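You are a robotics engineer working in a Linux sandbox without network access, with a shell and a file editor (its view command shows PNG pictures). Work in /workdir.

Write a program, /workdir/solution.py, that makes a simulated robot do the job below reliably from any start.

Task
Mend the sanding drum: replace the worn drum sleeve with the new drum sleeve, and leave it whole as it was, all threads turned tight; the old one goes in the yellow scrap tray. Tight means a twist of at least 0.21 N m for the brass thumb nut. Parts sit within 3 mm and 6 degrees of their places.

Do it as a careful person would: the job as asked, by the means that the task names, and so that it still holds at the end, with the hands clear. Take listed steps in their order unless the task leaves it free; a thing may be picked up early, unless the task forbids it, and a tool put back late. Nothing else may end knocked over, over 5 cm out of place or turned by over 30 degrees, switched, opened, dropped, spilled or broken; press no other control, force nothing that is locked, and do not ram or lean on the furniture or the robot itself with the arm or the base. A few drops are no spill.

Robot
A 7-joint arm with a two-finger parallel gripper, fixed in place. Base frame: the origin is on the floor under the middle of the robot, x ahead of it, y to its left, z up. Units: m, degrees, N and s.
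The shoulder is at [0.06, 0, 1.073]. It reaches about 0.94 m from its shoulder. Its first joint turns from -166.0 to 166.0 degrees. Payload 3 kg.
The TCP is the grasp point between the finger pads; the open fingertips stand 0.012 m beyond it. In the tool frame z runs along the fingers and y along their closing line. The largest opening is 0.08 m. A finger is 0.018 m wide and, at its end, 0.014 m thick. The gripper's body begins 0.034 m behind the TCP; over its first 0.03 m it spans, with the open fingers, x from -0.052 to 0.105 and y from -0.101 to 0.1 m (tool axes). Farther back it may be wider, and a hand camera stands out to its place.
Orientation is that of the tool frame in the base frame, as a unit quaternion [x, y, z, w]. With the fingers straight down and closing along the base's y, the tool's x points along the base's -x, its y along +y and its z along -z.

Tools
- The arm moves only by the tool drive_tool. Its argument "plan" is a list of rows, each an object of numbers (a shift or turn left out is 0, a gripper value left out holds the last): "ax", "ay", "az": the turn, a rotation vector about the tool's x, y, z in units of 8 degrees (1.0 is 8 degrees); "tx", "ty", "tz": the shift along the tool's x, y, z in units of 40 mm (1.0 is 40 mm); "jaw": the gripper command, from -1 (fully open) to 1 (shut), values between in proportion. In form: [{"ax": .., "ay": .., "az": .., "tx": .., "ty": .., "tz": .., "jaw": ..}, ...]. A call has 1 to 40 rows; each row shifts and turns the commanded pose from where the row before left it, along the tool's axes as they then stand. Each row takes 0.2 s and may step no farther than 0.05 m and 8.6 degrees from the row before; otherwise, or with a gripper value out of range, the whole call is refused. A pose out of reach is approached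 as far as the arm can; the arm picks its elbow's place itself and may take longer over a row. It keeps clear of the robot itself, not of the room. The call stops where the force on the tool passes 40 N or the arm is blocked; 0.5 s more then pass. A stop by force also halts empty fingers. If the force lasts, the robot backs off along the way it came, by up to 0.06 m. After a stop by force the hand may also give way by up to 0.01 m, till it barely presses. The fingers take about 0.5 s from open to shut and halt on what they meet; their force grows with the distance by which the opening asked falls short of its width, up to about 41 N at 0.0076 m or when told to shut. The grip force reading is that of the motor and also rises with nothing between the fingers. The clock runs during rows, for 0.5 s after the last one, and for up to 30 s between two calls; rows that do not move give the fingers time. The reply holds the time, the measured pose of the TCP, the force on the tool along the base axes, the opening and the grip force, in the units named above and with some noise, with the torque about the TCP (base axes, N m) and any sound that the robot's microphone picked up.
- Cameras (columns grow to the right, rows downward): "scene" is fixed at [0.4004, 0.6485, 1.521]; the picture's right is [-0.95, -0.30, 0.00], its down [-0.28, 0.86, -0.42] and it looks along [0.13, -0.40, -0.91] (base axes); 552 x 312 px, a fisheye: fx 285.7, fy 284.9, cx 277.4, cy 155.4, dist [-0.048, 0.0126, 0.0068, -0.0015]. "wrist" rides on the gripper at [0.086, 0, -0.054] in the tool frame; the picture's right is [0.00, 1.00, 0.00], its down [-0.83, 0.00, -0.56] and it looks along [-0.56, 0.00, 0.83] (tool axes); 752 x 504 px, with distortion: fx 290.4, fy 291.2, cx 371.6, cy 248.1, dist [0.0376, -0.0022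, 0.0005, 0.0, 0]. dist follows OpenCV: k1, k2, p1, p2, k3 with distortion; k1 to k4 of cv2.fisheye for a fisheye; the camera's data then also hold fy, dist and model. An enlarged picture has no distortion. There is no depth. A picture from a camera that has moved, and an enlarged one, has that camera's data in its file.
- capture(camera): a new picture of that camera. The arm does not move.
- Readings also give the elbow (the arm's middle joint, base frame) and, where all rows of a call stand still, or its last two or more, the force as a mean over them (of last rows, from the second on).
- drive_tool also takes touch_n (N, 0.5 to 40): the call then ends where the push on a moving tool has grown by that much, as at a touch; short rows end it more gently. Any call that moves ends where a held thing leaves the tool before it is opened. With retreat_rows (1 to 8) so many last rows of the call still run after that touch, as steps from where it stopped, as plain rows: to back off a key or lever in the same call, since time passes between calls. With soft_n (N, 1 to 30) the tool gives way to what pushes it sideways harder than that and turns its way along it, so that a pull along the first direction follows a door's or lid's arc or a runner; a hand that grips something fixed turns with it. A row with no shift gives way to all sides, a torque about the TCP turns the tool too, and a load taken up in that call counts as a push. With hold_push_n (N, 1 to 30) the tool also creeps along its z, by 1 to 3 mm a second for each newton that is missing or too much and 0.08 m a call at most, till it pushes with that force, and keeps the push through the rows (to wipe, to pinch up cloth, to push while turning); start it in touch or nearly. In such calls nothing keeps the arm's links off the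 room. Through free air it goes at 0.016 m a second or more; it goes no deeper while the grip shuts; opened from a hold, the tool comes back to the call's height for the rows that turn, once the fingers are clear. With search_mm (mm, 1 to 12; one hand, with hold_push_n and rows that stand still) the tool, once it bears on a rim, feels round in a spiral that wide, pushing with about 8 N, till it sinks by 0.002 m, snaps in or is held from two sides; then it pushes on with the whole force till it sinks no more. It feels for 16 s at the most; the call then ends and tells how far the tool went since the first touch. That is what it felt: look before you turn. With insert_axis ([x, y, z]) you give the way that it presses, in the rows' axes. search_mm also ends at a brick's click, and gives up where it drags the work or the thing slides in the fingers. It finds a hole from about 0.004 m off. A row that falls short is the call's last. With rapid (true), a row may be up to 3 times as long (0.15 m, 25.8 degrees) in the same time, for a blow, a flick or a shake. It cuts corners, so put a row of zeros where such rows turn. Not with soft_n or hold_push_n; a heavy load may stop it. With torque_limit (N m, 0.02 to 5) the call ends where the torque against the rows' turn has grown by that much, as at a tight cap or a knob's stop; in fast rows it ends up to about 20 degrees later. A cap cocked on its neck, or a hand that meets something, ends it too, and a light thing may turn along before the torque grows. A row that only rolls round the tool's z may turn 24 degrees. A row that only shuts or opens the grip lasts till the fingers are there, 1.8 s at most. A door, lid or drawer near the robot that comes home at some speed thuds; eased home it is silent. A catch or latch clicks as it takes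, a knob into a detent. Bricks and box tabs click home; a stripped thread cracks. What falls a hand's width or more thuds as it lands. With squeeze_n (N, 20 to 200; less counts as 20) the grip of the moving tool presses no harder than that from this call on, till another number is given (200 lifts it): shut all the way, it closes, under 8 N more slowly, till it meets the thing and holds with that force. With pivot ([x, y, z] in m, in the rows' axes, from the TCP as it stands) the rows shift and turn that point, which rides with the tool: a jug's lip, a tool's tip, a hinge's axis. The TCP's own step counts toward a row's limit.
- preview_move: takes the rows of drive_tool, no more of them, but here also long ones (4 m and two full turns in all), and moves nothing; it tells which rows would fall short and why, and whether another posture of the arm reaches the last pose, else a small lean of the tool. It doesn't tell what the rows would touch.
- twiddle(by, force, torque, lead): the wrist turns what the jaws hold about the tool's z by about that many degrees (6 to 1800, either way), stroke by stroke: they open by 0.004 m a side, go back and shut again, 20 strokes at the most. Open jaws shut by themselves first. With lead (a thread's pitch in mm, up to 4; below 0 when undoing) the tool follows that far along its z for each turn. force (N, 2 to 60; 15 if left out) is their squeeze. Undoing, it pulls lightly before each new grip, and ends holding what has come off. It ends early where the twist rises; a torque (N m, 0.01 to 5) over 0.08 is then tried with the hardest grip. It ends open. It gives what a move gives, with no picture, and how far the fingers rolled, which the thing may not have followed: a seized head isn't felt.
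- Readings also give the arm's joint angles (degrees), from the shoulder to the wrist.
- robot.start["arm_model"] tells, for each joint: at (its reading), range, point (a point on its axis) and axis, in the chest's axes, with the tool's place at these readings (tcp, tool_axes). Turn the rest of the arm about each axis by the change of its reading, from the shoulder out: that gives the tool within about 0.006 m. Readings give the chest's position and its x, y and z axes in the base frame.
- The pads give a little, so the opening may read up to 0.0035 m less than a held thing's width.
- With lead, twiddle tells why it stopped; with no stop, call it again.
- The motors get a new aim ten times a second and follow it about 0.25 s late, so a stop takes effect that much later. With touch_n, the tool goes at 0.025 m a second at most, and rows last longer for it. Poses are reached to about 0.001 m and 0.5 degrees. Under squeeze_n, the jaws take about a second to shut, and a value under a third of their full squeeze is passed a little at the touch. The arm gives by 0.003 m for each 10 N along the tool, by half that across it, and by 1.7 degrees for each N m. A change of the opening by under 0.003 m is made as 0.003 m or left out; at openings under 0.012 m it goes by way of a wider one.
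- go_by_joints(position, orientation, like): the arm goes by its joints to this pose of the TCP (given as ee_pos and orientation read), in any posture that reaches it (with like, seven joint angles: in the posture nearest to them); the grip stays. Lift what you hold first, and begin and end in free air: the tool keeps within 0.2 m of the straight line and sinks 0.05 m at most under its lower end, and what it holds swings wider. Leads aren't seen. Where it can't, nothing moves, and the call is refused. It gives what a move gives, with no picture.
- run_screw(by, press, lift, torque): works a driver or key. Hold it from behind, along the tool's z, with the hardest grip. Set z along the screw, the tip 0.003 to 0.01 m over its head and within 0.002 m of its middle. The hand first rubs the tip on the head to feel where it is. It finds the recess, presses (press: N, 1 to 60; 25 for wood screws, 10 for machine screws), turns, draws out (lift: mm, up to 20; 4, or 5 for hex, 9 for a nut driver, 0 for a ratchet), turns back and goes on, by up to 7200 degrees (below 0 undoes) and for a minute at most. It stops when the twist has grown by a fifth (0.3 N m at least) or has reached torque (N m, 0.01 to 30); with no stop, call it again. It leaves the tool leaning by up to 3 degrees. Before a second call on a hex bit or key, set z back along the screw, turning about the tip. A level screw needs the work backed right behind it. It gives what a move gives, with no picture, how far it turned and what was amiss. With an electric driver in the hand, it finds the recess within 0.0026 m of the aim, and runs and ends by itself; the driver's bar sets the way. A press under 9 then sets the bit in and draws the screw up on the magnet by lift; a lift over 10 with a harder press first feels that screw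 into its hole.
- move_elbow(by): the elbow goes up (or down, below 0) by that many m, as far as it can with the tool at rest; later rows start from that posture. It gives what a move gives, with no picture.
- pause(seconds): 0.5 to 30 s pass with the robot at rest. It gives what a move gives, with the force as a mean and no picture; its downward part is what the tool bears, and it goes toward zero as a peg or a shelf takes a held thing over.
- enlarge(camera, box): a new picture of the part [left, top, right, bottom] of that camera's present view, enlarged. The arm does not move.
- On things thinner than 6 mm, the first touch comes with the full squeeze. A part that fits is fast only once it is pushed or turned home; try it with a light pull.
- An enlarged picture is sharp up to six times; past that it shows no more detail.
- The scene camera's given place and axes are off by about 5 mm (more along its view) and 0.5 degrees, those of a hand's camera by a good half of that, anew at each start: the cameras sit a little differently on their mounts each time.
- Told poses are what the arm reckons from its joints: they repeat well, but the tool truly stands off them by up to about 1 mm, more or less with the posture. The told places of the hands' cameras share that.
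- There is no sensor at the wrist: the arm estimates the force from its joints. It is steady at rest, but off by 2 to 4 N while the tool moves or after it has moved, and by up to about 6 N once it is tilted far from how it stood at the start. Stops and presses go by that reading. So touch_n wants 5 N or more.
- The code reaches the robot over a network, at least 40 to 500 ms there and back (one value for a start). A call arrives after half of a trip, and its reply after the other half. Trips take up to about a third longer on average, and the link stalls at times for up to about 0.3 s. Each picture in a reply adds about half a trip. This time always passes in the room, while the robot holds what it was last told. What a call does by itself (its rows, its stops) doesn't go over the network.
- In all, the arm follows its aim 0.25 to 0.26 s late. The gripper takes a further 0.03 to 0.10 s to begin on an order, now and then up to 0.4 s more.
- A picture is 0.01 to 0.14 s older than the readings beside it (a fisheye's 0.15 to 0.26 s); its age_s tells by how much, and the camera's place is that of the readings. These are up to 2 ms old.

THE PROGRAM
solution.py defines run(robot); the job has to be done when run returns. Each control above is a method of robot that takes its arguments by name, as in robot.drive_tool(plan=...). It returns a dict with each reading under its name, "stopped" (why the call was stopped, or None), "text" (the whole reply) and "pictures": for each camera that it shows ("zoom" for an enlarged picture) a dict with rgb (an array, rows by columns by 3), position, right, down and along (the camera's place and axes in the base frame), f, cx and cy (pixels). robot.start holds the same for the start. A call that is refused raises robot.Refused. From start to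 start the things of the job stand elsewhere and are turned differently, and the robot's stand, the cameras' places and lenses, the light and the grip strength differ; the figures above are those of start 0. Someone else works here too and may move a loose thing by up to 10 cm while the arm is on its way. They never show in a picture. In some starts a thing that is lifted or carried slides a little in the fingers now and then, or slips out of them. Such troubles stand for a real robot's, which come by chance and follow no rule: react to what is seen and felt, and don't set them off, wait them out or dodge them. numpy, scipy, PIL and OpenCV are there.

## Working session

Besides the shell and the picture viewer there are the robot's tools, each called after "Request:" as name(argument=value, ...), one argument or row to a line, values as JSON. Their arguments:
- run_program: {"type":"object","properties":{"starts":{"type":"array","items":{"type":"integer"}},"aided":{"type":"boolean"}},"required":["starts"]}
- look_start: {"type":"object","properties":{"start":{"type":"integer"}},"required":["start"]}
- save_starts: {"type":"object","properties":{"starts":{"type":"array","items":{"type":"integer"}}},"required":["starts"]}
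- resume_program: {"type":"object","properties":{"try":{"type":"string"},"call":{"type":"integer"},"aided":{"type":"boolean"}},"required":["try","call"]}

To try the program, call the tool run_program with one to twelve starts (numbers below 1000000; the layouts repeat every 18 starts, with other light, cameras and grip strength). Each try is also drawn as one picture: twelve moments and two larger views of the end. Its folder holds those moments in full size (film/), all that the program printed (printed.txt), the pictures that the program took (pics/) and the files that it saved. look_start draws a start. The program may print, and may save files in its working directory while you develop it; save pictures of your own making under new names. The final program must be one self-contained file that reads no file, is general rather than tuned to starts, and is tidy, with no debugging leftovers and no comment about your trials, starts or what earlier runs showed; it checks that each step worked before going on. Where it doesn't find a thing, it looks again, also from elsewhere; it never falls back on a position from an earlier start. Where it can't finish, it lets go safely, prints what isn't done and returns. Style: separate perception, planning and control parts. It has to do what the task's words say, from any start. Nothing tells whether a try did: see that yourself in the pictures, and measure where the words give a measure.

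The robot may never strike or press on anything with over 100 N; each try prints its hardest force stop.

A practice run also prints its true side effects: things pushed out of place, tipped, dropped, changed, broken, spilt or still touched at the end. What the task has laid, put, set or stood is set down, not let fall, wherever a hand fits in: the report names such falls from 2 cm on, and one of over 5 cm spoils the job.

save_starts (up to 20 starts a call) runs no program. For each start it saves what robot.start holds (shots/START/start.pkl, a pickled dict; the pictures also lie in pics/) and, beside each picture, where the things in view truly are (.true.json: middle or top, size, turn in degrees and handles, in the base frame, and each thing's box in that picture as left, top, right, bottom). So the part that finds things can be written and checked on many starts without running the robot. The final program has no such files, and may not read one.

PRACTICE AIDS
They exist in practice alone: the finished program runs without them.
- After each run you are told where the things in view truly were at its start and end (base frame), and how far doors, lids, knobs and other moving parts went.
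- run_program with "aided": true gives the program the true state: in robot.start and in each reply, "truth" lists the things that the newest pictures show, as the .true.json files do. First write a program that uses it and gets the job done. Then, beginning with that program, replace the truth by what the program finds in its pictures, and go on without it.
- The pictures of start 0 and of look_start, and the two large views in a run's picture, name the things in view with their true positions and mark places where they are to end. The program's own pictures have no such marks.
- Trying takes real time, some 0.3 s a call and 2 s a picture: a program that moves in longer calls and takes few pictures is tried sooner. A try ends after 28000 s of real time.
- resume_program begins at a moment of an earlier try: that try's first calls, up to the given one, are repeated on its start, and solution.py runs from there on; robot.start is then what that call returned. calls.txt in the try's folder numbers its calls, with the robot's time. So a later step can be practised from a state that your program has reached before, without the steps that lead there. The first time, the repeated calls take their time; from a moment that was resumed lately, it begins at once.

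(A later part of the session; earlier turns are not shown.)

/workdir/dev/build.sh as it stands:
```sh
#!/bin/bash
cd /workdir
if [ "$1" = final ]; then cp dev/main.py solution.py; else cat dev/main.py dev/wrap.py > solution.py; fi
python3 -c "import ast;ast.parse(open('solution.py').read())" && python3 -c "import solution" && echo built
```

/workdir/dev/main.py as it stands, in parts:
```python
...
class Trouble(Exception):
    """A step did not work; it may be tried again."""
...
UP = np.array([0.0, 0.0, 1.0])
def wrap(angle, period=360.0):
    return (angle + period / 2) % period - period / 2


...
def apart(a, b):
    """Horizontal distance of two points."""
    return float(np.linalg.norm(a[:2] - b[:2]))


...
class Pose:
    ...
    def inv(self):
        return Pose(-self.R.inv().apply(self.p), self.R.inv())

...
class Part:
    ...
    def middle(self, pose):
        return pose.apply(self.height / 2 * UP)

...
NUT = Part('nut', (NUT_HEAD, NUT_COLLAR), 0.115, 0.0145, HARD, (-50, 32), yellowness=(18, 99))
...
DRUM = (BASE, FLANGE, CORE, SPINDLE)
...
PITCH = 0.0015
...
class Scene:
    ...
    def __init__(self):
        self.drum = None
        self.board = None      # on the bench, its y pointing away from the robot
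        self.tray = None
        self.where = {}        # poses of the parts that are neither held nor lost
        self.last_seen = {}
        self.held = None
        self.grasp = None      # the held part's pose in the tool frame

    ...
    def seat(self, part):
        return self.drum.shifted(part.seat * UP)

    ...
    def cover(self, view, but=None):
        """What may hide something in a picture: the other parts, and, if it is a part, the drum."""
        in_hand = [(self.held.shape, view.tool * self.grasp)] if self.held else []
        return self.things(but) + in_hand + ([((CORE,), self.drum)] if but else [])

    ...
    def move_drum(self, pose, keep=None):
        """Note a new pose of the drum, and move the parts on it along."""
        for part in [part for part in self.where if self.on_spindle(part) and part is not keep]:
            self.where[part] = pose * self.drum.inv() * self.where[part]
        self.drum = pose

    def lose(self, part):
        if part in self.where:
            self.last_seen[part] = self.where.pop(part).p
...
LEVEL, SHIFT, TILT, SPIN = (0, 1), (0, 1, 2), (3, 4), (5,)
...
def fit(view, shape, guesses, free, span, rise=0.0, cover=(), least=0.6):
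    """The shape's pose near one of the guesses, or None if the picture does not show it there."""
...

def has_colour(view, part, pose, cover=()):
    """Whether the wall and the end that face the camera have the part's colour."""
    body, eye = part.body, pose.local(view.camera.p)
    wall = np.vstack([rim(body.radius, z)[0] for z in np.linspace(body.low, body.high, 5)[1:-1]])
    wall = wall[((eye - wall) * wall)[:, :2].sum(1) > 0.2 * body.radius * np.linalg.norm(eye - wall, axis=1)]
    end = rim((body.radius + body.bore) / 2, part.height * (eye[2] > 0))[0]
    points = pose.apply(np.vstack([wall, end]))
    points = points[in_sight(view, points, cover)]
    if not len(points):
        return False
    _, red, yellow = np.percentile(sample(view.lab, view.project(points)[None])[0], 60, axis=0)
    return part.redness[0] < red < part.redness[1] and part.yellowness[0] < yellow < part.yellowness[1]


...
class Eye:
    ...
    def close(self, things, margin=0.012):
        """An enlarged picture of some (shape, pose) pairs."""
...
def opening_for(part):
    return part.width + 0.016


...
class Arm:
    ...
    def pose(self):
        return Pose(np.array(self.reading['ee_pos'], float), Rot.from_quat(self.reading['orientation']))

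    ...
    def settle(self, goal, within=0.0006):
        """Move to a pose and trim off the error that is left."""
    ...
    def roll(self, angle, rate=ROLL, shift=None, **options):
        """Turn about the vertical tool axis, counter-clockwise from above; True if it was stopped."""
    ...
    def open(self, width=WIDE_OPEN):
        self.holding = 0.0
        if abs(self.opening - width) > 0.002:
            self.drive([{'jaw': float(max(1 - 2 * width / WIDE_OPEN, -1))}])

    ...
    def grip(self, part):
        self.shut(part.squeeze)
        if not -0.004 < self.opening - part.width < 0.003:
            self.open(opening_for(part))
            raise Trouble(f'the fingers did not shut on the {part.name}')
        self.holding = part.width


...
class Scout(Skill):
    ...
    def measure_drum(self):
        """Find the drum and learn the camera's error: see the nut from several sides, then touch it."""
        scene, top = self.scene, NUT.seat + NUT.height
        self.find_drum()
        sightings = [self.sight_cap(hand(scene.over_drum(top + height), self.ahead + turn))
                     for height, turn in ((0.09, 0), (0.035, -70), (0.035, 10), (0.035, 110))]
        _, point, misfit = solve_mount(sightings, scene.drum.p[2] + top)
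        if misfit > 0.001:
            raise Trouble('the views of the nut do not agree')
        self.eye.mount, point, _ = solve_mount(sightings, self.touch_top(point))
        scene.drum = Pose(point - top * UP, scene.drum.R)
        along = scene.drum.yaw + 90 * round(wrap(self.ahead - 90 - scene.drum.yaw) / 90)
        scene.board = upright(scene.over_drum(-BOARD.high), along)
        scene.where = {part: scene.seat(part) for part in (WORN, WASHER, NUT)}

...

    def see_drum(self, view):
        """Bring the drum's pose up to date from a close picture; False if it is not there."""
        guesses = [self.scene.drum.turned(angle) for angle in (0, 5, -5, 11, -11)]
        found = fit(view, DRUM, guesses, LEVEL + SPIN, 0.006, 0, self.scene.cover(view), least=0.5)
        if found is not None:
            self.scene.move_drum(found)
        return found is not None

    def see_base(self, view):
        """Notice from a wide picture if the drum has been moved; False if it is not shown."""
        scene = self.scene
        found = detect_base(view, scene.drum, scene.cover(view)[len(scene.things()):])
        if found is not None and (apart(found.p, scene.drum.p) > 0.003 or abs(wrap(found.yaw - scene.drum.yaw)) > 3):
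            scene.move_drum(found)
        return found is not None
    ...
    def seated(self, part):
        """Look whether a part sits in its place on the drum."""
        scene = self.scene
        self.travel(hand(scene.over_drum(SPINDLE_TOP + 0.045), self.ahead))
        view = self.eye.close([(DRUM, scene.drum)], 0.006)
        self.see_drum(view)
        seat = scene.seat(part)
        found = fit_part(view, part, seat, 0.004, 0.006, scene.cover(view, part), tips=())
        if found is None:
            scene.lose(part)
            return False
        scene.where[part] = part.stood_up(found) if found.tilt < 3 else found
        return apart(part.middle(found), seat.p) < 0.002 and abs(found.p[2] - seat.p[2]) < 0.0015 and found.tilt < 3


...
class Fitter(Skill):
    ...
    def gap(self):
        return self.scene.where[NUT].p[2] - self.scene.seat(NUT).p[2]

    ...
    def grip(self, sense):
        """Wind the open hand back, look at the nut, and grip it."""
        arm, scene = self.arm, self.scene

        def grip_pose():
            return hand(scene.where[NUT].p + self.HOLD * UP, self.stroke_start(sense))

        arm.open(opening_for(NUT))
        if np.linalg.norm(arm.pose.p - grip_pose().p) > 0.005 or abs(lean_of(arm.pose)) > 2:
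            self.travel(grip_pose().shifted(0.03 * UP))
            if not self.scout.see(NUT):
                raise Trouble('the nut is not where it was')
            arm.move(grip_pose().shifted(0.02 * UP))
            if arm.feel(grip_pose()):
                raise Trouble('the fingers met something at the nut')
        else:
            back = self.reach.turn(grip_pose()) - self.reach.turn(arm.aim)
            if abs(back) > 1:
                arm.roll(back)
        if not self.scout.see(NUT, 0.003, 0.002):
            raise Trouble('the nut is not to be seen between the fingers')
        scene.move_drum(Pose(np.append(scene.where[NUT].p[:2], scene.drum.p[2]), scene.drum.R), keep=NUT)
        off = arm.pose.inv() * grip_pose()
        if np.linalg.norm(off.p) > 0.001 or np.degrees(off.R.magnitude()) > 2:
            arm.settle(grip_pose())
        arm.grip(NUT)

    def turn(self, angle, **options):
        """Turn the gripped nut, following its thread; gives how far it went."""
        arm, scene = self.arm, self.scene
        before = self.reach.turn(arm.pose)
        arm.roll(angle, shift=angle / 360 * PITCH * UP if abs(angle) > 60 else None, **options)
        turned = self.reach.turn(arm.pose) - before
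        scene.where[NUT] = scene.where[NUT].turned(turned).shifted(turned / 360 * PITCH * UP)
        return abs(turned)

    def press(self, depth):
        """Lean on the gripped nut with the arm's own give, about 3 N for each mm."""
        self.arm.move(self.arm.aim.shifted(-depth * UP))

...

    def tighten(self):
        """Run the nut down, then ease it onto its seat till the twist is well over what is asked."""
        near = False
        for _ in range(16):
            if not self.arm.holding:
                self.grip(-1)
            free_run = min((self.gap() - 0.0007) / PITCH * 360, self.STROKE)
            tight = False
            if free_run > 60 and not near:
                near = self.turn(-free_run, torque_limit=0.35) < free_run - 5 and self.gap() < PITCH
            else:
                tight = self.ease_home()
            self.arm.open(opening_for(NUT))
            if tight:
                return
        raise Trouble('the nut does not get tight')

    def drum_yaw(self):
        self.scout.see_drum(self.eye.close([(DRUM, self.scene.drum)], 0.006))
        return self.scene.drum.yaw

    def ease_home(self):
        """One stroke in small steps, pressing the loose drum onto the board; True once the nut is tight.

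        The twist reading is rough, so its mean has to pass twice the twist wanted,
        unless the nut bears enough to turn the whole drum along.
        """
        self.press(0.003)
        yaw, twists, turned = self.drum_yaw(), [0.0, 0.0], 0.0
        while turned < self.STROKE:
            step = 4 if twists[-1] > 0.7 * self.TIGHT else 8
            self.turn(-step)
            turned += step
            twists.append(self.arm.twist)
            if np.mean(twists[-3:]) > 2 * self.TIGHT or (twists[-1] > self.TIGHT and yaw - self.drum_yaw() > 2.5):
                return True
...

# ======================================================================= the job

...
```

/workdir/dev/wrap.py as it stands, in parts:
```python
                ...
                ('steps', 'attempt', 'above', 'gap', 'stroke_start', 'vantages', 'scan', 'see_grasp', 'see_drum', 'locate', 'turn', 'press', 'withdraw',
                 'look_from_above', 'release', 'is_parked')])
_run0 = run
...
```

```bash
cd /workdir && for s in 8 3; do echo == $s; awk '/> scrap/{f=1} /> start/{f=0} f' runs/019_start$s/log.txt | grep -v "enlarge\|preview\|> travel" | cut -c1-190 | sed 's/lean.*F\[/F[/; s/Tz.* w / w /; s/j7 [-0-9]*//' | head -130; done | head -150
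```

```text
== 8
[ 141   192.9] > scrap 
[ 141   192.9] > take worn sleeve 0
[ 141   192.9] > pick worn sleeve 0
[ 141   192.9] > approach worn sleeve 0
[ 141   192.9] > choose_grip worn sleeve 0
[ 143   196.1]   drive n=10   -> [0.6230 0.0650 0.9254] yaw 6.5 F[-1.0 0.8 -1.9]  w 0.0709 g 0   
[ 144   197.1]   drive n=2 {'touch_n': 8}  -> [0.6223 0.0648 0.9192] yaw 6.3 F[0.0 0.9 -1.3]  w 0.0709 g 0   
[ 144   197.1] > see worn sleeve
[ 145   197.1]     fit SLEEVE [0.6208 0.0648 0.7886] yaw -180.2 tilt 0.0 q 0.93 err_mm [-1.2 -1.2 0.6] true yaw -89.0 tilt 0 (0.2s)
[ 145   197.1] < see = True
[ 146   198.2]   drive n=1   -> [0.6213 0.0640 0.9196] yaw 6.4 F[-0.1 1.2 -1.2]  w 0.0709 g 0   
[ 147   201.2]   drive n=12 {'touch_n': 6}  -> [0.6219 0.0636 0.8597] yaw 6.4 F[-0.8 1.2 -0.1]  w 0.0709 g 0   
[ 148   202.0]   drive n=1   -> [0.6217 0.0638 0.8567] yaw 6.4 F[-0.6 0.6 -0.3]  w 0.0709 g 0   
[ 149   202.8]   drive n=1   -> [0.6217 0.0637 0.8568] yaw 6.4 F[-0.7 0.6 -0.3]  w 0.0709 g 0   
[ 150   203.6]   drive n=1   -> [0.6212 0.0648 0.8578] yaw 6.4 F[0.3 0.7 -0.4]  w 0.0709 g 0   
[ 151   205.2]   drive n=1 {'squeeze_n': 20} jaw=1.00 -> [0.6208 0.0650 0.8579] yaw 6.5 F[0.4 3.6 -0.9]  w 0.0538 g 20   
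[ 151   205.2] > lift worn sleeve 
[ 152   210.2]   drive n=22 {'touch_n': 8}  -> [0.6210 0.0647 0.9637] yaw 6.4 F[-0.2 0.8 -0.6]  w 0.0538 g 20   
[ 153   213.2]   drive n=12   -> [0.6508 0.2988 0.9843] yaw 26.9 F[-1.1 -0.7 -1.4]  w 0.0538 g 19   
[ 154   213.2]   capture pic#32 
[ 154   213.2] > see_tray 
[ 154   213.2]     fit TRAY [0.6246 0.2840 0.7573] yaw 89.9 tilt 0.0 q 1.00 err_mm [-0.4 -1.0 0.8] true yaw -90.0 tilt 0 (0.1s)
[ 154   213.2] < see_tray = True
[ 155   213.2]     fit SLEEVE [0.6504 0.2982 0.9144] yaw 27.0 tilt 0.7 q 0.94 err_mm [-0.2 -1.0 0.4] true yaw -69.0 tilt 1 (0.3s)
[ 155   213.2] > set_down  26.88
[ 156   216.3]   drive n=9   -> [0.6249 0.2841 0.8567] yaw 26.8 F[-0.5 1.6 -0.7]  w 0.0538 g 20   
[ 157   216.3]     fit SLEEVE [0.6242 0.2838 0.7869] yaw 26.9 tilt 0.6 q 0.95 err_mm [-0.4 -1.4 -0.1] true yaw -69.0 tilt 1 (0.3s)
[ 158   217.5]   drive n=1   -> [0.6250 0.2841 0.8497] yaw 26.8 F[-0.4 0.7 -1.5]  w 0.0538 g 20   
[ 159   219.9]   drive n=12 {'touch_n': 5}  -> [0.6244 0.2847 0.8313] yaw 26.8 F[-1.4 -0.3 -0.9]  w 0.0538 g 20  STOP row 9: the force on the tool changed by as much a
[ 160   221.0]   drive n=6 {'touch_n': 5}  -> [0.6245 0.2847 0.8312] yaw 26.8 F[-1.2 0.2 -0.5]  w 0.0538 g 20  STOP row 2: the force on the tool changed by as much a 
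[ 161   222.0]   drive n=1  jaw=-0.75 -> [0.6245 0.2848 0.8311] yaw 26.8 F[-1.1 0.4 -1.1]  w 0.0707 g 0   
[ 162   223.2]   drive n=3   -> [0.6242 0.2839 0.8694] yaw 26.8 F[-0.8 -0.6 -2.2]  w 0.0707 g 0   
[ 162   223.2] > see worn sleeve
[ 163   223.2]     fit SLEEVE [0.6246 0.2846 0.7616] yaw 26.9 tilt 0.2 q 0.99 err_mm [-0.5 -0.5 0.6] true yaw -69.0 tilt 0 (0.2s)
[ 163   223.2] < see = True
[ 163   223.2] > fit_on new sleeve
[ 163   223.2] > take new sleeve
[ 163   223.2] > pick new sleeve 0
[ 163   223.2] > approach new sleeve 0
[ 163   223.2] > choose_grip new sleeve 0
[ 165   226.9]   drive n=11   -> [0.5845 -0.0351 0.9263] yaw 26.2 F[-1.0 1.1 -0.4]  w 0.0707 g 0   
[ 166   230.1]   drive n=13 {'touch_n': 8}  -> [0.5845 -0.0347 0.8650] yaw 26.1 F[-0.9 0.1 -0.8]  w 0.0707 g 0   
[ 166   230.1] > see new sleeve
[ 167   230.1]     fit SLEEVE [0.5854 -0.0340 0.7574] yaw -0.0 tilt 0.0 q 0.99 err_mm [-0.6 -1.0 0.4] true yaw -88.0 tilt 0 (0.2s)
[ 167   230.1] < see = True
[ 168   231.3]   drive n=1   -> [0.5844 -0.0347 0.8651] yaw 26.1 F[-1.0 0.1 -0.7]  w 0.0707 g 0   
[ 169   233.5]   drive n=8 {'touch_n': 6}  -> [0.5849 -0.0346 0.8293] yaw 26.1 F[-1.1 0.0 -0.4]  w 0.0707 g 0   
[ 170   234.3]   drive n=1   -> [0.5846 -0.0345 0.8262] yaw 26.1 F[-1.5 -0.1 -0.7]  w 0.0707 g 0   
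[ 171   235.1]   drive n=1   -> [0.5846 -0.0346 0.8264] yaw 26.1 F[-1.6 0.0 -0.7]  w 0.0707 g 0   
[ 172   235.8]   drive n=1   -> [0.5859 -0.0345 0.8265] yaw 26.1 F[-1.5 -0.1 -0.6]  w 0.0707 g 0   
[ 173   237.5]   drive n=1 {'squeeze_n': 20} jaw=1.00 -> [0.5859 -0.0344 0.8267] yaw 26.5 F[-0.9 0.0 -0.9]  w 0.0530 g 18   
[ 173   237.5] > lift new sleeve 
[ 174   238.7]   drive n=3 {'touch_n': 8}  -> [0.5857 -0.0333 0.8383] yaw 26.5 F[-0.3 0.6 -1.4]  w 0.0530 g 18   
[ 174   238.7] > lower_on 0.031 6.664
[ 174   238.7] > line_up 6.664
[ 175   241.7]   drive n=12   -> [0.6215 0.0656 0.9834] yaw 6.7 F[-0.2 0.1 -0.8]  w 0.0530 g 18   
[ 176   241.7]     fit SLEEVE [0.6225 0.0642 0.9137] yaw 6.5 tilt 0.1 q 0.94 err_mm [0.4 -0.8 -0.3] true yaw -108.0 tilt 0 (0.2s)
[ 176   241.7]     fit DRUM [0.6209 0.0647 0.7573] yaw -179.6 tilt 0.0 q 0.88 err_mm [-1.1 -1.3 0.8] true yaw -90.0 tilt 0 (0.0s)
[ 177   243.6]   drive n=5   -> [0.6196 0.0661 0.9401] yaw 6.8 F[-0.1 0.4 -1.0]  w 0.0530 g 18   
[ 178   243.6]     fit SLEEVE [0.6205 0.0650 0.8702] yaw 6.6 tilt 0.1 q 0.96 err_mm [0.4 -1.1 0.2] true yaw -108.0 tilt 0 (0.4s)
[ 179   245.0]   drive n=1   -> [0.6196 0.0660 0.9350] yaw 6.8 F[-1.4 0.2 -1.7]  w 0.0530 g 18   
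[ 180   251.2]   drive n=28 {'touch_n': 14}  -> [0.6205 0.0659 0.8574] yaw 6.8 F[0.0 0.0 8.1]  w 0.0538 g 21   
[ 181   251.2]     fit SLEEVE [0.6197 0.0649 0.7885] yaw 6.6 tilt 0.3 q 0.81 err_mm [-1.1 -1.1 0.5] true yaw -108.0 tilt 0 (2.6s)
[ 182   255.2]   drive n=1  jaw=-0.75 -> [0.6205 0.0662 0.8571] yaw 6.8 F[-0.1 1.1 -0.9]  w 0.0699 g 0   
[ 183   256.8]   drive n=5   -> [0.6204 0.0653 0.9200] yaw 6.8 F[-1.3 0.2 -2.3]  w 0.0699 g 0   
[ 183   256.8] > seated new sleeve
[ 184   258.0]   drive n=3   -> [0.6209 0.0644 0.9310] yaw 6.7 F[-1.6 0.6 -1.9]  w 0.0699 g 0   
[ 185   258.0]     fit DRUM [0.6221 0.0647 0.7573] yaw -179.6 tilt 0.0 q 0.70 err_mm [0.1 -1.3 0.8] true yaw -90.0 tilt 0 (0.3s)
[ 185   258.0]     fit SLEEVE [0.6209 0.0652 0.7885] yaw -179.6 tilt 0.1 q 0.99 err_mm [-0.2 -0.9 0.5] true yaw -108.0 tilt 0 (0.0s)
[ 185   258.0] < seated = True
[ 185   258.0] > fit_on washer
[ 185   258.0] > take washer
[ 185   258.0] > pick washer 0
[ 185   258.0] > approach washer 0
[ 185   258.0] > choose_grip washer 0
[ 187   261.1]   drive n=7   -> [0.4442 -0.0803 0.9268] yaw -11.8 F[1.4 1.7 -1.0]  w 0.0699 g 0   
[ 188   267.5]   drive n=29 {'touch_n': 8}  -> [0.4440 -0.0812 0.7845] yaw -11.8 F[-1.1 0.8 -1.0]  w 0.0699 g 0   
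[ 188   267.5] > see washer
[ 189   267.5]     fit WASHER [0.4442 -0.0806 0.7400] yaw -11.6 tilt 0.0 q 0.99 err_mm [-0.8 -1.6 0.5] true yaw -108.0 tilt 0 (0.2s)
[ 189   267.5] < see = True
[ 190   268.7]   drive n=1   -> [0.4441 -0.0811 0.7846] yaw -11.7 F[-1.1 0.7 -1.1]  w 0.0699 g 0   
[ 191   270.5]   drive n=6 {'touch_n': 6}  -> [0.4437 -0.0812 0.7581] yaw -11.7 F[-1.4 1.1 -0.2]  w 0.0699 g 0   
[ 192   271.3]   drive n=1   -> [0.4445 -0.0815 0.7556] yaw -11.8 F[-0.9 0.8 -0.6]  w 0.0699 g 0   
[ 193   272.1]   drive n=1   -> [0.4444 -0.0812 0.7542] yaw -11.7 F[-1.0 1.1 -0.3]  w 0.0699 g 0   
[ 194   272.9]   drive n=1   -> [0.4442 -0.0803 0.7543] yaw -11.7 F[-1.0 1.2 -0.7]  w 0.0699 g 0   
[ 195   274.4]   drive n=1 {'squeeze_n': 200} jaw=1.00 -> [0.4441 -0.0804 0.7539] yaw -11.7 F[-1.0 0.9 -0.2]  w 0.0538 g 41   
[ 195   274.4] > lift washer 
[ 196   275.6]   drive n=3 {'touch_n': 8}  -> [0.4439 -0.0805 0.7655] yaw -11.7 F[-0.3 0.7 -2.3]  w 0.0538 g 42   
[ 196   275.6] > lower_on 0.106 6.556
[ 196   275.6] > line_up 6.556
[ 197   279.7]   drive n=18   -> [0.6224 0.0642 0.9289] yaw 6.5 F[-1.1 -0.6 -1.3]  w 0.0538 g 41   
[ 198   279.7]     fit WASHER [0.6219 0.0632 0.9148] yaw 6.4 tilt 0.3 q 0.98 err_mm [-0.1 -0.8 0.3] true yaw -89.0 tilt 0 (0.2s)
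[ 198   279.7]     fit DRUM [0.6221 0.0648 0.7573] yaw -179.6 tilt 0.0 q 0.95 err_mm [0.1 -1.2 0.8] true yaw -90.0 tilt 0 (0.0s)
[ 199   281.1]   drive n=2   -> [0.6226 0.0657 0.9085] yaw 6.5 F[-0.8 0.1 -1.5]  w 0.0538 g 41   
[ 200   281.1]     fit WASHER [0.6223 0.0643 0.8945] yaw 6.4 tilt 0.2 q 0.96 err_mm [-0.7 -1.8 0.0] true yaw -90.0 tilt 0 (0.4s)
[ 201   282.4]   drive n=1   -> [0.6228 0.0656 0.9035] yaw 6.5 F[-0.2 0.1 -1.1]  w 0.0538 g 41   
[ 202   283.1]   drive n=1   -> [0.6227 0.0656 0.9034] yaw 6.5 F[-0.3 0.2 -1.2]  w 0.0538 g 42   
[ 203   286.2]   drive n=11 {'touch_n': 6}  -> [0.6222 0.0652 0.8771] yaw 6.5 F[-1.8 -0.7 -0.8]  w 0.0538 g 41  STOP row 11: the force on the tool changed by as much  
[ 204   287.4]   drive n=2 {'touch_n': 6}  -> [0.6225 0.0657 0.8770] yaw 6.5 F[-1.2 0.6 -1.0]  w 0.0538 g 41  STOP row 2: the force on the tool changed by as much a 
[ 205   287.4]     fit WASHER [0.6222 0.0647 0.8633] yaw 6.4 tilt 0.0 q 0.89 err_mm [-0.8 -1.3 -0.2] true yaw -90.0 tilt 0 (0.4s)
[ 206   288.9]   drive n=1  jaw=-0.77 -> [0.6225 0.0656 0.8770] yaw 6.5 F[-1.0 0.3 -1.4]  w 0.0709 g 0   
[ 207   290.1]   drive n=3   -> [0.6218 0.0657 0.9202] yaw 6.5 F[0.1 0.7 -1.5]  w 0.0709 g 0   
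[ 207   290.1] > seated washer
[ 208   291.3]   drive n=3   -> [0.6218 0.0653 0.9310] yaw 6.5 F[-1.0 1.1 -1.5]  w 0.0709 g 0   
[ 209   291.3]     fit DRUM [0.6217 0.0652 0.7573] yaw -180.3 tilt 0.0 q 0.60 err_mm [-0.3 -0.8 0.8] true yaw -90.0 tilt 0 (0.3s)
[ 209   291.3]     fit WASHER [0.6220 0.0648 0.8632] yaw -180.3 tilt 0.1 q 0.89 err_mm [-1.0 -1.2 0.7] true yaw -90.0 tilt 0 (0.0s)
[ 209   291.3] < seated = True
[ 209   291.3] > fit_nut 
[ 209   291.3] > take nut
[ 209   291.3] > pick nut 0
[ 209   291.3] > approach nut 0
[ 210   292.8]   drive n=1  jaw=-0.20 -> [0.6218 0.0651 0.9310] yaw 6.5 F[-1.7 0.7 -1.6]  w 0.0479 g 0   
[ 210   292.8] > choose_grip nut 0
[ 212   295.3]   drive n=6   -> [0.4446 0.0691 0.9255] yaw 10.1 F[0.6 0.4 -1.2]  w 0.0479 g 0   
[ 213   301.5]   drive n=28 {'touch_n': 8}  -> [0.4450 0.0694 0.7881] yaw 10.1 F[0.2 0.6 -0.3]  w 0.0479 g 0   
[ 213   301.5] > see nut
[ 214   301.5]     fit NUT [0.4448 0.0695 0.7403] yaw -86.9 tilt 0.0 q 0.99 err_mm [-0.2 -1.5 0.3] true yaw -12.0 tilt 0 (0.2s)
[ 214   301.5] < see = True
[ 215   302.7]   drive n=1   -> [0.4448 0.0694 0.7881] yaw 10.1 F[0.2 0.5 -0.3]  w 0.0479 g 0   
[ 216   304.6]   drive n=7 {'touch_n': 6}  -> [0.4453 0.0695 0.7554] yaw 10.1 F[-0.9 0.5 -0.2]  w 0.0479 g 0   
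[ 217   305.4]   drive n=1   -> [0.4455 0.0696 0.7525] yaw 10.1 F[-1.1 0.6 0.1]  w 0.0479 g 0   
[ 218   306.2]   drive n=1   -> [0.4453 0.0696 0.7536] yaw 10.1 F[-1.3 0.8 -0.8]  w 0.0479 g 0   
[ 219   307.0]   drive n=1   -> [0.4444 0.0691 0.7545] yaw 10.1 F[-0.5 1.1 -1.6]  w 0.0479 g 0   
[ 220   308.0]   drive n=1 {'squeeze_n': 200} jaw=1.00 -> [0.4444 0.0691 0.7545] yaw 10.1 F[-0.5 0.9 -1.8]  w 0.0302 g 41   
[ 220   308.0] > lift nut 
[ 221   309.2]   drive n=3 {'touch_n': 8}  -> [0.4438 0.0695 0.7664] yaw 10.1 F[0.1 0.3 -2.5]  w 0.0302 g 41   
[ 221   309.2] > lower_on 0.124 6.608
[ 221   309.2] > line_up 6.608
[ 222   313.0]   drive n=16   -> [0.6207 0.0640 0.9280] yaw 6.9 F[-0.9 0.5 -1.4]  w 0.0302 g 41   
[ 223   313.0]     fit NUT [0.6209 0.0631 0.9140] yaw -90.2 tilt 0.2 q 0.88 err_mm [-1.0 -0.9 0.0] true yaw -15.0 tilt 0 (0.8s)
== 3
[ 148   219.2] > scrap 
[ 148   219.2] > take worn sleeve 0
[ 148   219.2] > pick worn sleeve 0
[ 148   219.2] > approach worn sleeve 0
[ 148   219.2] > choose_grip worn sleeve 0
[ 150   222.6]   drive n=10   -> [0.5014 0.5252 0.9276] yaw 49.9 F[0.5 0.3 -2.3]  w 0.0709 g 0   
[ 151   223.6]   drive n=2 {'touch_n': 8}  -> [0.5019 0.5246 0.9207] yaw 49.9 F[-0.1 0.3 0.2]  w 0.0709 g 0   
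[ 151   223.6] > see worn sleeve
[ 152   223.6]     fit SLEEVE [0.5001 0.5248 0.7890] yaw 45.0 tilt 0.0 q 0.94 err_mm [1.1 -0.2 1.0] true yaw -45.0 tilt 0 (0.2s)
[ 152   223.6] < see = True
[ 153   225.0]   drive n=1   -> [0.5011 0.5243 0.9212] yaw 49.9 F[1.7 0.0 0.0]  w 0.0709 g 0   
[ 154   228.1]   drive n=12 {'touch_n': 6}  -> [0.5007 0.5242 0.8606] yaw 49.9 F[0.2 0.0 1.1]  w 0.0709 g 0   
[ 155   229.0]   drive n=1   -> [0.5009 0.5245 0.8577] yaw 49.9 F[0.5 0.3 0.4]  w 0.0709 g 0   
[ 156   229.8]   drive n=1   -> [0.5008 0.5244 0.8577] yaw 49.9 F[0.5 0.3 0.4]  w 0.0709 g 0   
[ 157   230.7]   drive n=1   -> [0.5004 0.5247 0.8577] yaw 49.9 F[0.6 0.9 -0.7]  w 0.0709 g 0   
[ 158   232.4]   drive n=1 {'squeeze_n': 20} jaw=1.00 -> [0.4995 0.5249 0.8584] yaw 50.4 F[-0.7 2.2 -1.4]  w 0.0538 g 17   
[ 158   232.4] > lift worn sleeve 
[ 159   237.4]   drive n=22 {'touch_n': 8}  -> [0.5001 0.5244 0.9641] yaw 50.4 F[0.3 -0.2 -2.1]  w 0.0537 g 20   
```

```bash
cd /workdir && for s in 3 12; do grep -B12 -A4 "ease_home = True" runs/018_start$s/log.txt | grep "drive\|ease\|tight:" | awk '{if ($0 ~ /drive/) {for(i=1;i<=NF;i++) {if($i=="Tz") {t=$(i+1); fz=$(i-1)}}; printf "%s(%s ", t, fz} else if ($0 ~ /tight:/) print $0; else printf "| "}' | cut -c1-300; done; grep -h "Tz" runs/01[3-9]_*/log.txt | grep " g 0 " | awk '{for(i=1;i<=NF;i++) if($i=="Tz") print $(i+1)}' | sort -n | awk '{a[NR]=$1} END{print NR, a[1], a[int(NR*.001)+1], a[int(NR*.01)], a[int(NR*.1)], a[int(NR*.5)], a[int(NR*.9)], a[int(NR*.99)], a[int(NR*.999)], a[NR]}'
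```

```text
0.37(5.0] 0.58(7.1] 0.53(5.4] | 0.07(0.2] [  78    83.1] tight: nut -58.0 drum -46.0 [0.499, 0.527, 0.821]
0.30(3.5] 0.57(3.5] 0.75(4.3] | 0.03(-1.1] [ 136   132.6] tight: nut -60.0 drum -46.0 [0.499, 0.526, 0.821]
0.12(2.7] 0.36(3.6] 0.57(5.4] 0.85(3.0] | 0.11(0.0] [ 192   181.6] tight: nut -62.0 drum -46.0 [0.499, 0.526, 0.821]
0.35(4.9] 0.62(5.0] 0.74(6.0] | 0.11(-0.2] [ 251   231.5] tight: nut -58.0 drum -46.0 [0.5, 0.526, 0.821]
-0.05(3.3] 0.34(3.4] 0.47(4.3] 0.74(2.9] | -0.01(0.3] [  87    92.9] tight: nut -59.0 drum -45.0 [0.428, 0.668, 0.821]
0.63(2.4] 0.57(3.7] 0.42(3.4] | 0.02(-0.5] [ 162   155.6] tight: nut -60.0 drum -45.0 [0.428, 0.669, 0.821]
0.36(1.6] 0.50(2.2] 0.70(3.3] | -0.03(0.0] [ 221   206.2] tight: nut -59.0 drum -45.0 [0.428, 0.669, 0.821]
0.39(4.3] 0.55(1.3] 0.65(4.7] | 0.09(0.0] [ 281   255.6] tight: nut -59.0 drum -46.0 [0.429, 0.669, 0.821]
3203 -0.38 -0.36 -0.27 -0.15 -0.01 0.15 0.30 0.38 0.42
```

```bash
cd /workdir && python3 - <<'EOF'
s = open('dev/main.py').read()
def rep(a, b, n=1):
    global s
    assert s.count(a) == n, (a, s.count(a))
    s = s.replace(a, b)
a = s.index("    def tighten(self):")
b = s.index("# ======================================================================= the job")
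s = s[:a] + '''    def tighten(self):
        """Run the nut down, then ease it onto its seat till the twist is well over what is asked."""
        near = False
        for _ in range(16):
            idle = self.grip(-1)
            free_run = min((self.gap() - 0.0007) / PITCH * 360, self.STROKE)
            if free_run > 60 and not near:
                near = self.turn(-free_run, torque_limit=0.35) < free_run - 5 and self.gap() < PITCH
            elif self.ease_home(idle):
                self.arm.open(opening_for(NUT))
                return
        raise Trouble('the nut does not get tight')

    def ease_home(self, idle):
        """One stroke in small steps, pressing the loose drum onto the board; True once the nut is tight.

        The twist reading has a wandering offset. So it has to rise by twice the twist wanted, and fall
        again as the fingers open. A nut that turns the pressed drum along bears more than that.
        """
        arm = self.arm
        self.press(0.003)
        yaw, twists, turned = self.scout.drum_yaw(), [idle] * 3, 0.0
        while turned < self.STROKE:
            offset = max(np.median(twists[:-2]), 0)
            turned += self.turn(-4 if twists[-1] - offset > 0.6 * self.TIGHT else -8)
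            twists.append(arm.twist)
            if np.mean(twists[-3:]) - offset > 2 * self.TIGHT:
                arm.open(opening_for(NUT))
                return max(twists[-2:]) - arm.twist > 1.6 * self.TIGHT
            if len(twists) % 2 and yaw - self.scout.drum_yaw() > 2.5:
                return True
        return False


''' + s[b:]
rep('''        """Wind the open hand back, look at the nut, and grip it."""''', '''        """Wind the open hand back, look at the nut, and grip it; gives the twist that the empty hand read."""''')
rep('''            arm.settle(grip_pose())
        arm.grip(NUT)
''', '''            arm.settle(grip_pose())
        idle = arm.twist
        arm.grip(NUT)
        return idle
''')
rep('''        before = self.reach.turn(arm.pose)
        arm.roll(angle, shift=angle / 360 * PITCH * UP if abs(angle) > 60 else None, **options)
''', '''        before = self.reach.turn(arm.pose)
        arm.roll(angle, shift=angle / 360 * PITCH * UP + self.homeward() if abs(angle) > 60 else None, **options)
''')
rep('''    def turn(self, angle, **options):
        """Turn the gripped nut''', '''    def homeward(self):
        """A small shift against the creep of the loose drum, while the nut is well on its thread."""
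        way = self.scene.home - self.scene.drum.p
        return way / max(2, np.linalg.norm(way) / 0.001) * (self.gap() < 4 * PITCH)

    def turn(self, angle, **options):
        """Turn the gripped nut''')
rep('''        self.drum = None
        self.board = None ''', '''        self.drum = None
        self.home = None       # where the drum is to stay
        self.board = None ''')
rep('''            self.where[part] = pose * self.drum.inv() * self.where[part]
        self.drum = pose
''', '''            self.where[part] = pose * self.drum.inv() * self.where[part]
        if apart(pose.p, self.drum.p) > 0.015:
            self.home = pose.p
        self.drum = pose
''')
rep('''        scene.drum = Pose(point - top * UP, scene.drum.R)
''', '''        scene.home = point - top * UP
        scene.drum = Pose(scene.home, scene.drum.R)
''')
rep('''    def see_drum(self, view):
        """Bring the drum's pose up to date from a close picture; False if it is not there."""
        guesses = [self.scene.drum.turned(angle) for angle in (0, 5, -5, 11, -11)]
        found = fit(view, DRUM, guesses, LEVEL + SPIN, 0.006, 0, self.scene.cover(view), least=0.5)
        if found is not None:
            self.scene.move_drum(found)
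        return found is not None
''', '''    def see_drum(self, view):
        """Bring the drum's pose up to date from a close picture; False if it is not there."""
        found = fit_drum(view, self.scene.drum, self.scene.cover(view))
        if found is not None:
            self.scene.move_drum(found)
        return found is not None

    def drum_yaw(self):
        """Look how the drum is turned."""
        scene = self.scene
        view = self.eye.close([(DRUM, scene.drum)], 0.006)
        scene.drum = Pose(scene.drum.p, (fit_drum(view, scene.drum, scene.cover(view)) or scene.drum).R)
        return scene.drum.yaw
''')
rep("if len(twists) % 2 and yaw - self.scout.drum_yaw() > 2.5:", "if len(twists) % 2 and wrap(yaw - self.scout.drum_yaw()) > 2.5:")
rep('''def has_colour(view, part, pose, cover=()):''', '''def fit_drum(view, guess, cover):
    return fit(view, DRUM, [guess.turned(angle) for angle in (0, 5, -5, 11, -11)], LEVEL + SPIN, 0.006, 0, cover, least=0.5)


def has_colour(view, part, pose, cover=()):''')
rep("return apart(part.middle(found), seat.p) < 0.002 and", "return apart(part.middle(found), seat.p) < 0.004 and")
open('dev/main.py', 'w').write(s)
w = open('dev/wrap.py').read()
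w = w.replace("'look_from_above', 'release', 'is_parked')", "'look_from_above', 'release', 'is_parked', 'homeward', 'drum_yaw', 'travel')")
open('dev/wrap.py', 'w').write(w)
EOF
dev/build.sh
```

```text
built
```

Request:
run_program(
  starts=[0,1,12,2,4,8,15,17],
  aided=true,
)

```text
start 0: the program ran to its end; ended at 625 s after 410 calls; force stops 0; side effects: none; picture: runs/020_start0/film.png
truly, at the start (base frame, m): new drum sleeve middle [0.643, 0.395, 0.794], turned 166.0 degrees; clamp washer middle [0.534, 0.562, 0.867], turned -45.0 degrees; brass thumb nut middle [0.534, 0.562, 0.88], turned -45.0 degrees; worn drum sleeve middle [0.534, 0.562, 0.825], turned -45.0 degrees; yellow scrap tray top [0.382, 0.714, 0.761], turned -45.0 degrees
truly, at the end (base frame, m): new drum sleeve middle [0.533, 0.558, 0.825], turned 176.0 degrees; clamp washer middle [0.533, 0.557, 0.867], turned -42.0 degrees; brass thumb nut middle [0.533, 0.557, 0.88], turned -171.0 degrees; worn drum sleeve middle [0.379, 0.712, 0.798], turned -33.0 degrees; yellow scrap tray top [0.382, 0.714, 0.761], turned -45.0 degrees; sanding drum middle [0.533, 0.557, 0.821], turned -46.0 degrees; sanding drum kit board middle [0.534, 0.562, 0.748], turned -45.0 degrees; yellow scrap tray middle [0.382, 0.714, 0.774], turned -45.0 degrees
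find and measure the drum
find the tray and the new sleeve
take the nut off
take the washer off
put the worn sleeve in the scrap tray
fit the new sleeve
fit the washer
screw the nut on tight
check the result
Done: the new sleeve is on, the nut is tight and the worn sleeve is in the scrap tray.
calls 410 pics 92 clock 624.9

start 1: the program ran to its end; ended at 463 s after 335 calls; force stops 0; side effects: none; picture: runs/020_start1/film.png
truly, at the start (base frame, m): new drum sleeve middle [0.617, 0.44, 0.794], turned -17.0 degrees; clamp washer middle [0.428, 0.597, 0.867], turned -45.0 degrees; brass thumb nut middle [0.428, 0.597, 0.88], turned -45.0 degrees; worn drum sleeve middle [0.428, 0.597, 0.825], turned -45.0 degrees; yellow scrap tray top [0.276, 0.749, 0.761], turned -45.0 degrees; sanding drum middle [0.428, 0.597, 0.821], turned -45.0 degrees; sanding drum kit board middle [0.428, 0.597, 0.748], turned -45.0 degrees; yellow scrap tray middle [0.276, 0.749, 0.774], turned -45.0 degrees
truly, at the end (base frame, m): new drum sleeve middle [0.429, 0.591, 0.825], turned 5.0 degrees; clamp washer middle [0.429, 0.591, 0.867], turned -50.0 degrees; brass thumb nut middle [0.429, 0.592, 0.88], turned -60.0 degrees; worn drum sleeve middle [0.275, 0.748, 0.798], turned -29.0 degrees; yellow scrap tray top [0.276, 0.749, 0.761], turned -45.0 degrees; sanding drum middle [0.429, 0.592, 0.821], turned -46.0 degrees; sanding drum kit board middle [0.428, 0.597, 0.748], turned -45.0 degrees; yellow scrap tray middle [0.276, 0.749, 0.774], turned -45.0 degrees
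find and measure the drum
find the tray and the new sleeve
take the nut off
  trouble: the part has slipped out of the fingers
take the washer off
put the worn sleeve in the scrap tray
fit the new sleeve
fit the washer
screw the nut on tight
check the result
Done: the new sleeve is on, the nut is tight and the worn sleeve is in the scrap tray.
calls 335 pics 73 clock 463.0

start 12: the program ran to its end; ended at 528 s after 391 calls; force stops 0; side effects: none; picture: runs/020_start12/film.png
truly, at the start (base frame, m): new drum sleeve middle [0.556, 0.564, 0.794], turned 18.0 degrees; clamp washer middle [0.428, 0.668, 0.867], turned -45.0 degrees; brass thumb nut middle [0.428, 0.668, 0.88], turned -45.0 degrees; worn drum sleeve middle [0.428, 0.668, 0.825], turned -45.0 degrees; yellow scrap tray top [0.276, 0.82, 0.761], turned -45.0 degrees
truly, at the end (base frame, m): new drum sleeve middle [0.429, 0.669, 0.825], turned 35.0 degrees; clamp washer middle [0.429, 0.67, 0.867], turned -48.0 degrees; brass thumb nut middle [0.429, 0.669, 0.88], turned -138.0 degrees; worn drum sleeve middle [0.277, 0.818, 0.798], turned -28.0 degrees; yellow scrap tray top [0.276, 0.82, 0.761], turned -45.0 degrees; sanding drum middle [0.429, 0.669, 0.821], turned -46.0 degrees; sanding drum kit board middle [0.428, 0.668, 0.748], turned -45.0 degrees; yellow scrap tray middle [0.276, 0.82, 0.774], turned -45.0 degrees
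find and measure the drum
find the tray and the new sleeve
take the nut off
  trouble: the part has slipped out of the fingers
take the washer off
put the worn sleeve in the scrap tray
fit the new sleeve
fit the washer
screw the nut on tight
check the result
Done: the new sleeve is on, the nut is tight and the worn sleeve is in the scrap tray.
calls 391 pics 89 clock 527.9

start 2: the program ran to its end; ended at 489 s after 378 calls; force stops 0; side effects: none; picture: runs/020_start2/film.png
truly, at the start (base frame, m): new drum sleeve middle [0.606, 0.52, 0.794], turned -104.0 degrees; clamp washer middle [0.392, 0.633, 0.867], turned -45.0 degrees; brass thumb nut middle [0.392, 0.633, 0.88], turned -45.0 degrees; worn drum sleeve middle [0.392, 0.633, 0.825], turned -45.0 degrees; yellow scrap tray top [0.24, 0.785, 0.761], turned -45.0 degrees
truly, at the end (base frame, m): new drum sleeve middle [0.391, 0.634, 0.825], turned -85.0 degrees; clamp washer middle [0.392, 0.634, 0.867], turned -46.0 degrees; brass thumb nut middle [0.392, 0.634, 0.88], turned -3.0 degrees; worn drum sleeve middle [0.24, 0.784, 0.798], turned -25.0 degrees; yellow scrap tray top [0.24, 0.785, 0.761], turned -45.0 degrees; sanding drum middle [0.392, 0.634, 0.821], turned -45.0 degrees; sanding drum kit board middle [0.392, 0.633, 0.748], turned -45.0 degrees; yellow scrap tray middle [0.24, 0.785, 0.774], turned -45.0 degrees
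find and measure the drum
find the tray and the new sleeve
take the nut off
take the washer off
put the worn sleeve in the scrap tray
fit the new sleeve
fit the washer
screw the nut on tight
check the result
Done: the new sleeve is on, the nut is tight and the worn sleeve is in the scrap tray.
calls 378 pics 83 clock 489.2

start 4: the program ran to its end; ended at 610 s after 362 calls; force stops 0; side effects: none; picture: runs/020_start4/film.png
truly, at the start (base frame, m): new drum sleeve middle [0.752, 0.441, 0.794], turned -44.0 degrees; clamp washer middle [0.534, 0.562, 0.867], turned -45.0 degrees; brass thumb nut middle [0.534, 0.562, 0.88], turned -45.0 degrees; worn drum sleeve middle [0.534, 0.562, 0.825], turned -45.0 degrees; yellow scrap tray top [0.382, 0.714, 0.761], turned -45.0 degrees; sanding drum middle [0.534, 0.562, 0.821], turned -45.0 degrees; sanding drum kit board middle [0.534, 0.562, 0.748], turned -45.0 degrees
truly, at the end (base frame, m): new drum sleeve middle [0.534, 0.562, 0.825], turned -27.0 degrees; clamp washer middle [0.534, 0.563, 0.867], turned -46.0 degrees; brass thumb nut middle [0.534, 0.562, 0.88], turned -165.0 degrees; worn drum sleeve middle [0.38, 0.713, 0.798], turned -28.0 degrees; yellow scrap tray top [0.382, 0.714, 0.761], turned -45.0 degrees; sanding drum middle [0.534, 0.562, 0.821], turned -45.0 degrees; sanding drum kit board middle [0.534, 0.562, 0.748], turned -45.0 degrees; yellow scrap tray middle [0.382, 0.714, 0.774], turned -45.0 degrees
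find and measure the drum
find the tray and the new sleeve
take the nut off
take the washer off
put the worn sleeve in the scrap tray
fit the new sleeve
fit the washer
screw the nut on tight
check the result
Done: the new sleeve is on, the nut is tight and the worn sleeve is in the scrap tray.
calls 362 pics 78 clock 609.0

start 8: the program ran to its end; ended at 495 s after 396 calls; force stops 0; side effects: none; picture: runs/020_start8/film.png
truly, at the start (base frame, m): new drum sleeve middle [0.586, -0.033, 0.794], turned -88.0 degrees; clamp washer middle [0.625, 0.07, 0.867], turned -90.0 degrees; brass thumb nut middle [0.625, 0.07, 0.88], turned -90.0 degrees; worn drum sleeve middle [0.625, 0.07, 0.825], turned -90.0 degrees; yellow scrap tray top [0.625, 0.285, 0.761], turned -90.0 degrees; yellow scrap tray middle [0.625, 0.285, 0.774], turned -90.0 degrees; sanding drum middle [0.625, 0.07, 0.821], turned -90.0 degrees; sanding drum kit board middle [0.625, 0.07, 0.748], turned -90.0 degrees
truly, at the end (base frame, m): new drum sleeve middle [0.615, 0.06, 0.825], turned -109.0 degrees; clamp washer middle [0.615, 0.06, 0.867], turned -91.0 degrees; brass thumb nut middle [0.615, 0.061, 0.88], turned 147.0 degrees; worn drum sleeve middle [0.626, 0.285, 0.798], turned -69.0 degrees; yellow scrap tray top [0.625, 0.285, 0.761], turned -90.0 degrees; sanding drum middle [0.615, 0.061, 0.821], turned -91.0 degrees; sanding drum kit board middle [0.625, 0.07, 0.748], turned -90.0 degrees; yellow scrap tray middle [0.625, 0.285, 0.774], turned -90.0 degrees
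find and measure the drum
find the tray and the new sleeve
take the nut off
take the washer off
put the worn sleeve in the scrap tray
fit the new sleeve
fit the washer
screw the nut on tight
check the result
Done: the new sleeve is on, the nut is tight and the worn sleeve is in the scrap tray.
calls 396 pics 89 clock 494.6

start 15: the program ran to its end; ended at 588 s after 393 calls; force stops 0; side effects: none; picture: runs/020_start15/film.png
truly, at the start (base frame, m): new drum sleeve middle [0.549, 0.561, 0.794], turned -163.0 degrees; clamp washer middle [0.463, 0.633, 0.867], turned -45.0 degrees; brass thumb nut middle [0.463, 0.633, 0.88], turned -45.0 degrees; worn drum sleeve middle [0.463, 0.633, 0.825], turned -45.0 degrees; yellow scrap tray top [0.311, 0.785, 0.761], turned -45.0 degrees; sanding drum middle [0.463, 0.633, 0.821], turned -45.0 degrees; sanding drum kit board middle [0.463, 0.633, 0.748], turned -45.0 degrees
truly, at the end (base frame, m): new drum sleeve middle [0.464, 0.64, 0.825], turned 159.0 degrees; clamp washer middle [0.464, 0.641, 0.867], turned -52.0 degrees; brass thumb nut middle [0.464, 0.64, 0.88], turned -7.0 degrees; worn drum sleeve middle [0.311, 0.782, 0.798], turned -30.0 degrees; yellow scrap tray top [0.311, 0.785, 0.761], turned -45.0 degrees; sanding drum middle [0.464, 0.64, 0.821], turned -46.0 degrees; sanding drum kit board middle [0.463, 0.633, 0.748], turned -45.0 degrees; yellow scrap tray middle [0.311, 0.785, 0.774], turned -45.0 degrees
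find and measure the drum
find the tray and the new sleeve
take the nut off
take the washer off
put the worn sleeve in the scrap tray
fit the new sleeve
fit the washer
screw the nut on tight
check the result
Done: the new sleeve is on, the nut is tight and the worn sleeve is in the scrap tray.
calls 393 pics 84 clock 587.9

start 17: the program ran to its end; ended at 559 s after 364 calls; force stops 0; side effects: none; picture: runs/020_start17/film.png
truly, at the start (base frame, m): new drum sleeve middle [0.553, 0.503, 0.794], turned 90.0 degrees; clamp washer middle [0.463, 0.633, 0.867], turned -45.0 degrees; brass thumb nut middle [0.463, 0.633, 0.88], turned -45.0 degrees; worn drum sleeve middle [0.463, 0.633, 0.825], turned -45.0 degrees; yellow scrap tray top [0.311, 0.785, 0.761], turned -45.0 degrees
truly, at the end (base frame, m): new drum sleeve middle [0.464, 0.635, 0.825], turned 103.0 degrees; clamp washer middle [0.464, 0.635, 0.867], turned -49.0 degrees; brass thumb nut middle [0.464, 0.634, 0.88], turned 4.0 degrees; worn drum sleeve middle [0.312, 0.782, 0.798], turned -30.0 degrees; yellow scrap tray top [0.311, 0.785, 0.761], turned -45.0 degrees; sanding drum middle [0.464, 0.634, 0.821], turned -45.0 degrees; sanding drum kit board middle [0.463, 0.633, 0.748], turned -45.0 degrees; yellow scrap tray middle [0.311, 0.785, 0.774], turned -45.0 degrees
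find and measure the drum
find the tray and the new sleeve
take the nut off
take the washer off
put the worn sleeve in the scrap tray
fit the new sleeve
fit the washer
screw the nut on tight
check the result
Done: the new sleeve is on, the nut is tight and the worn sleeve is in the scrap tray.
calls 364 pics 82 clock 558.9
```

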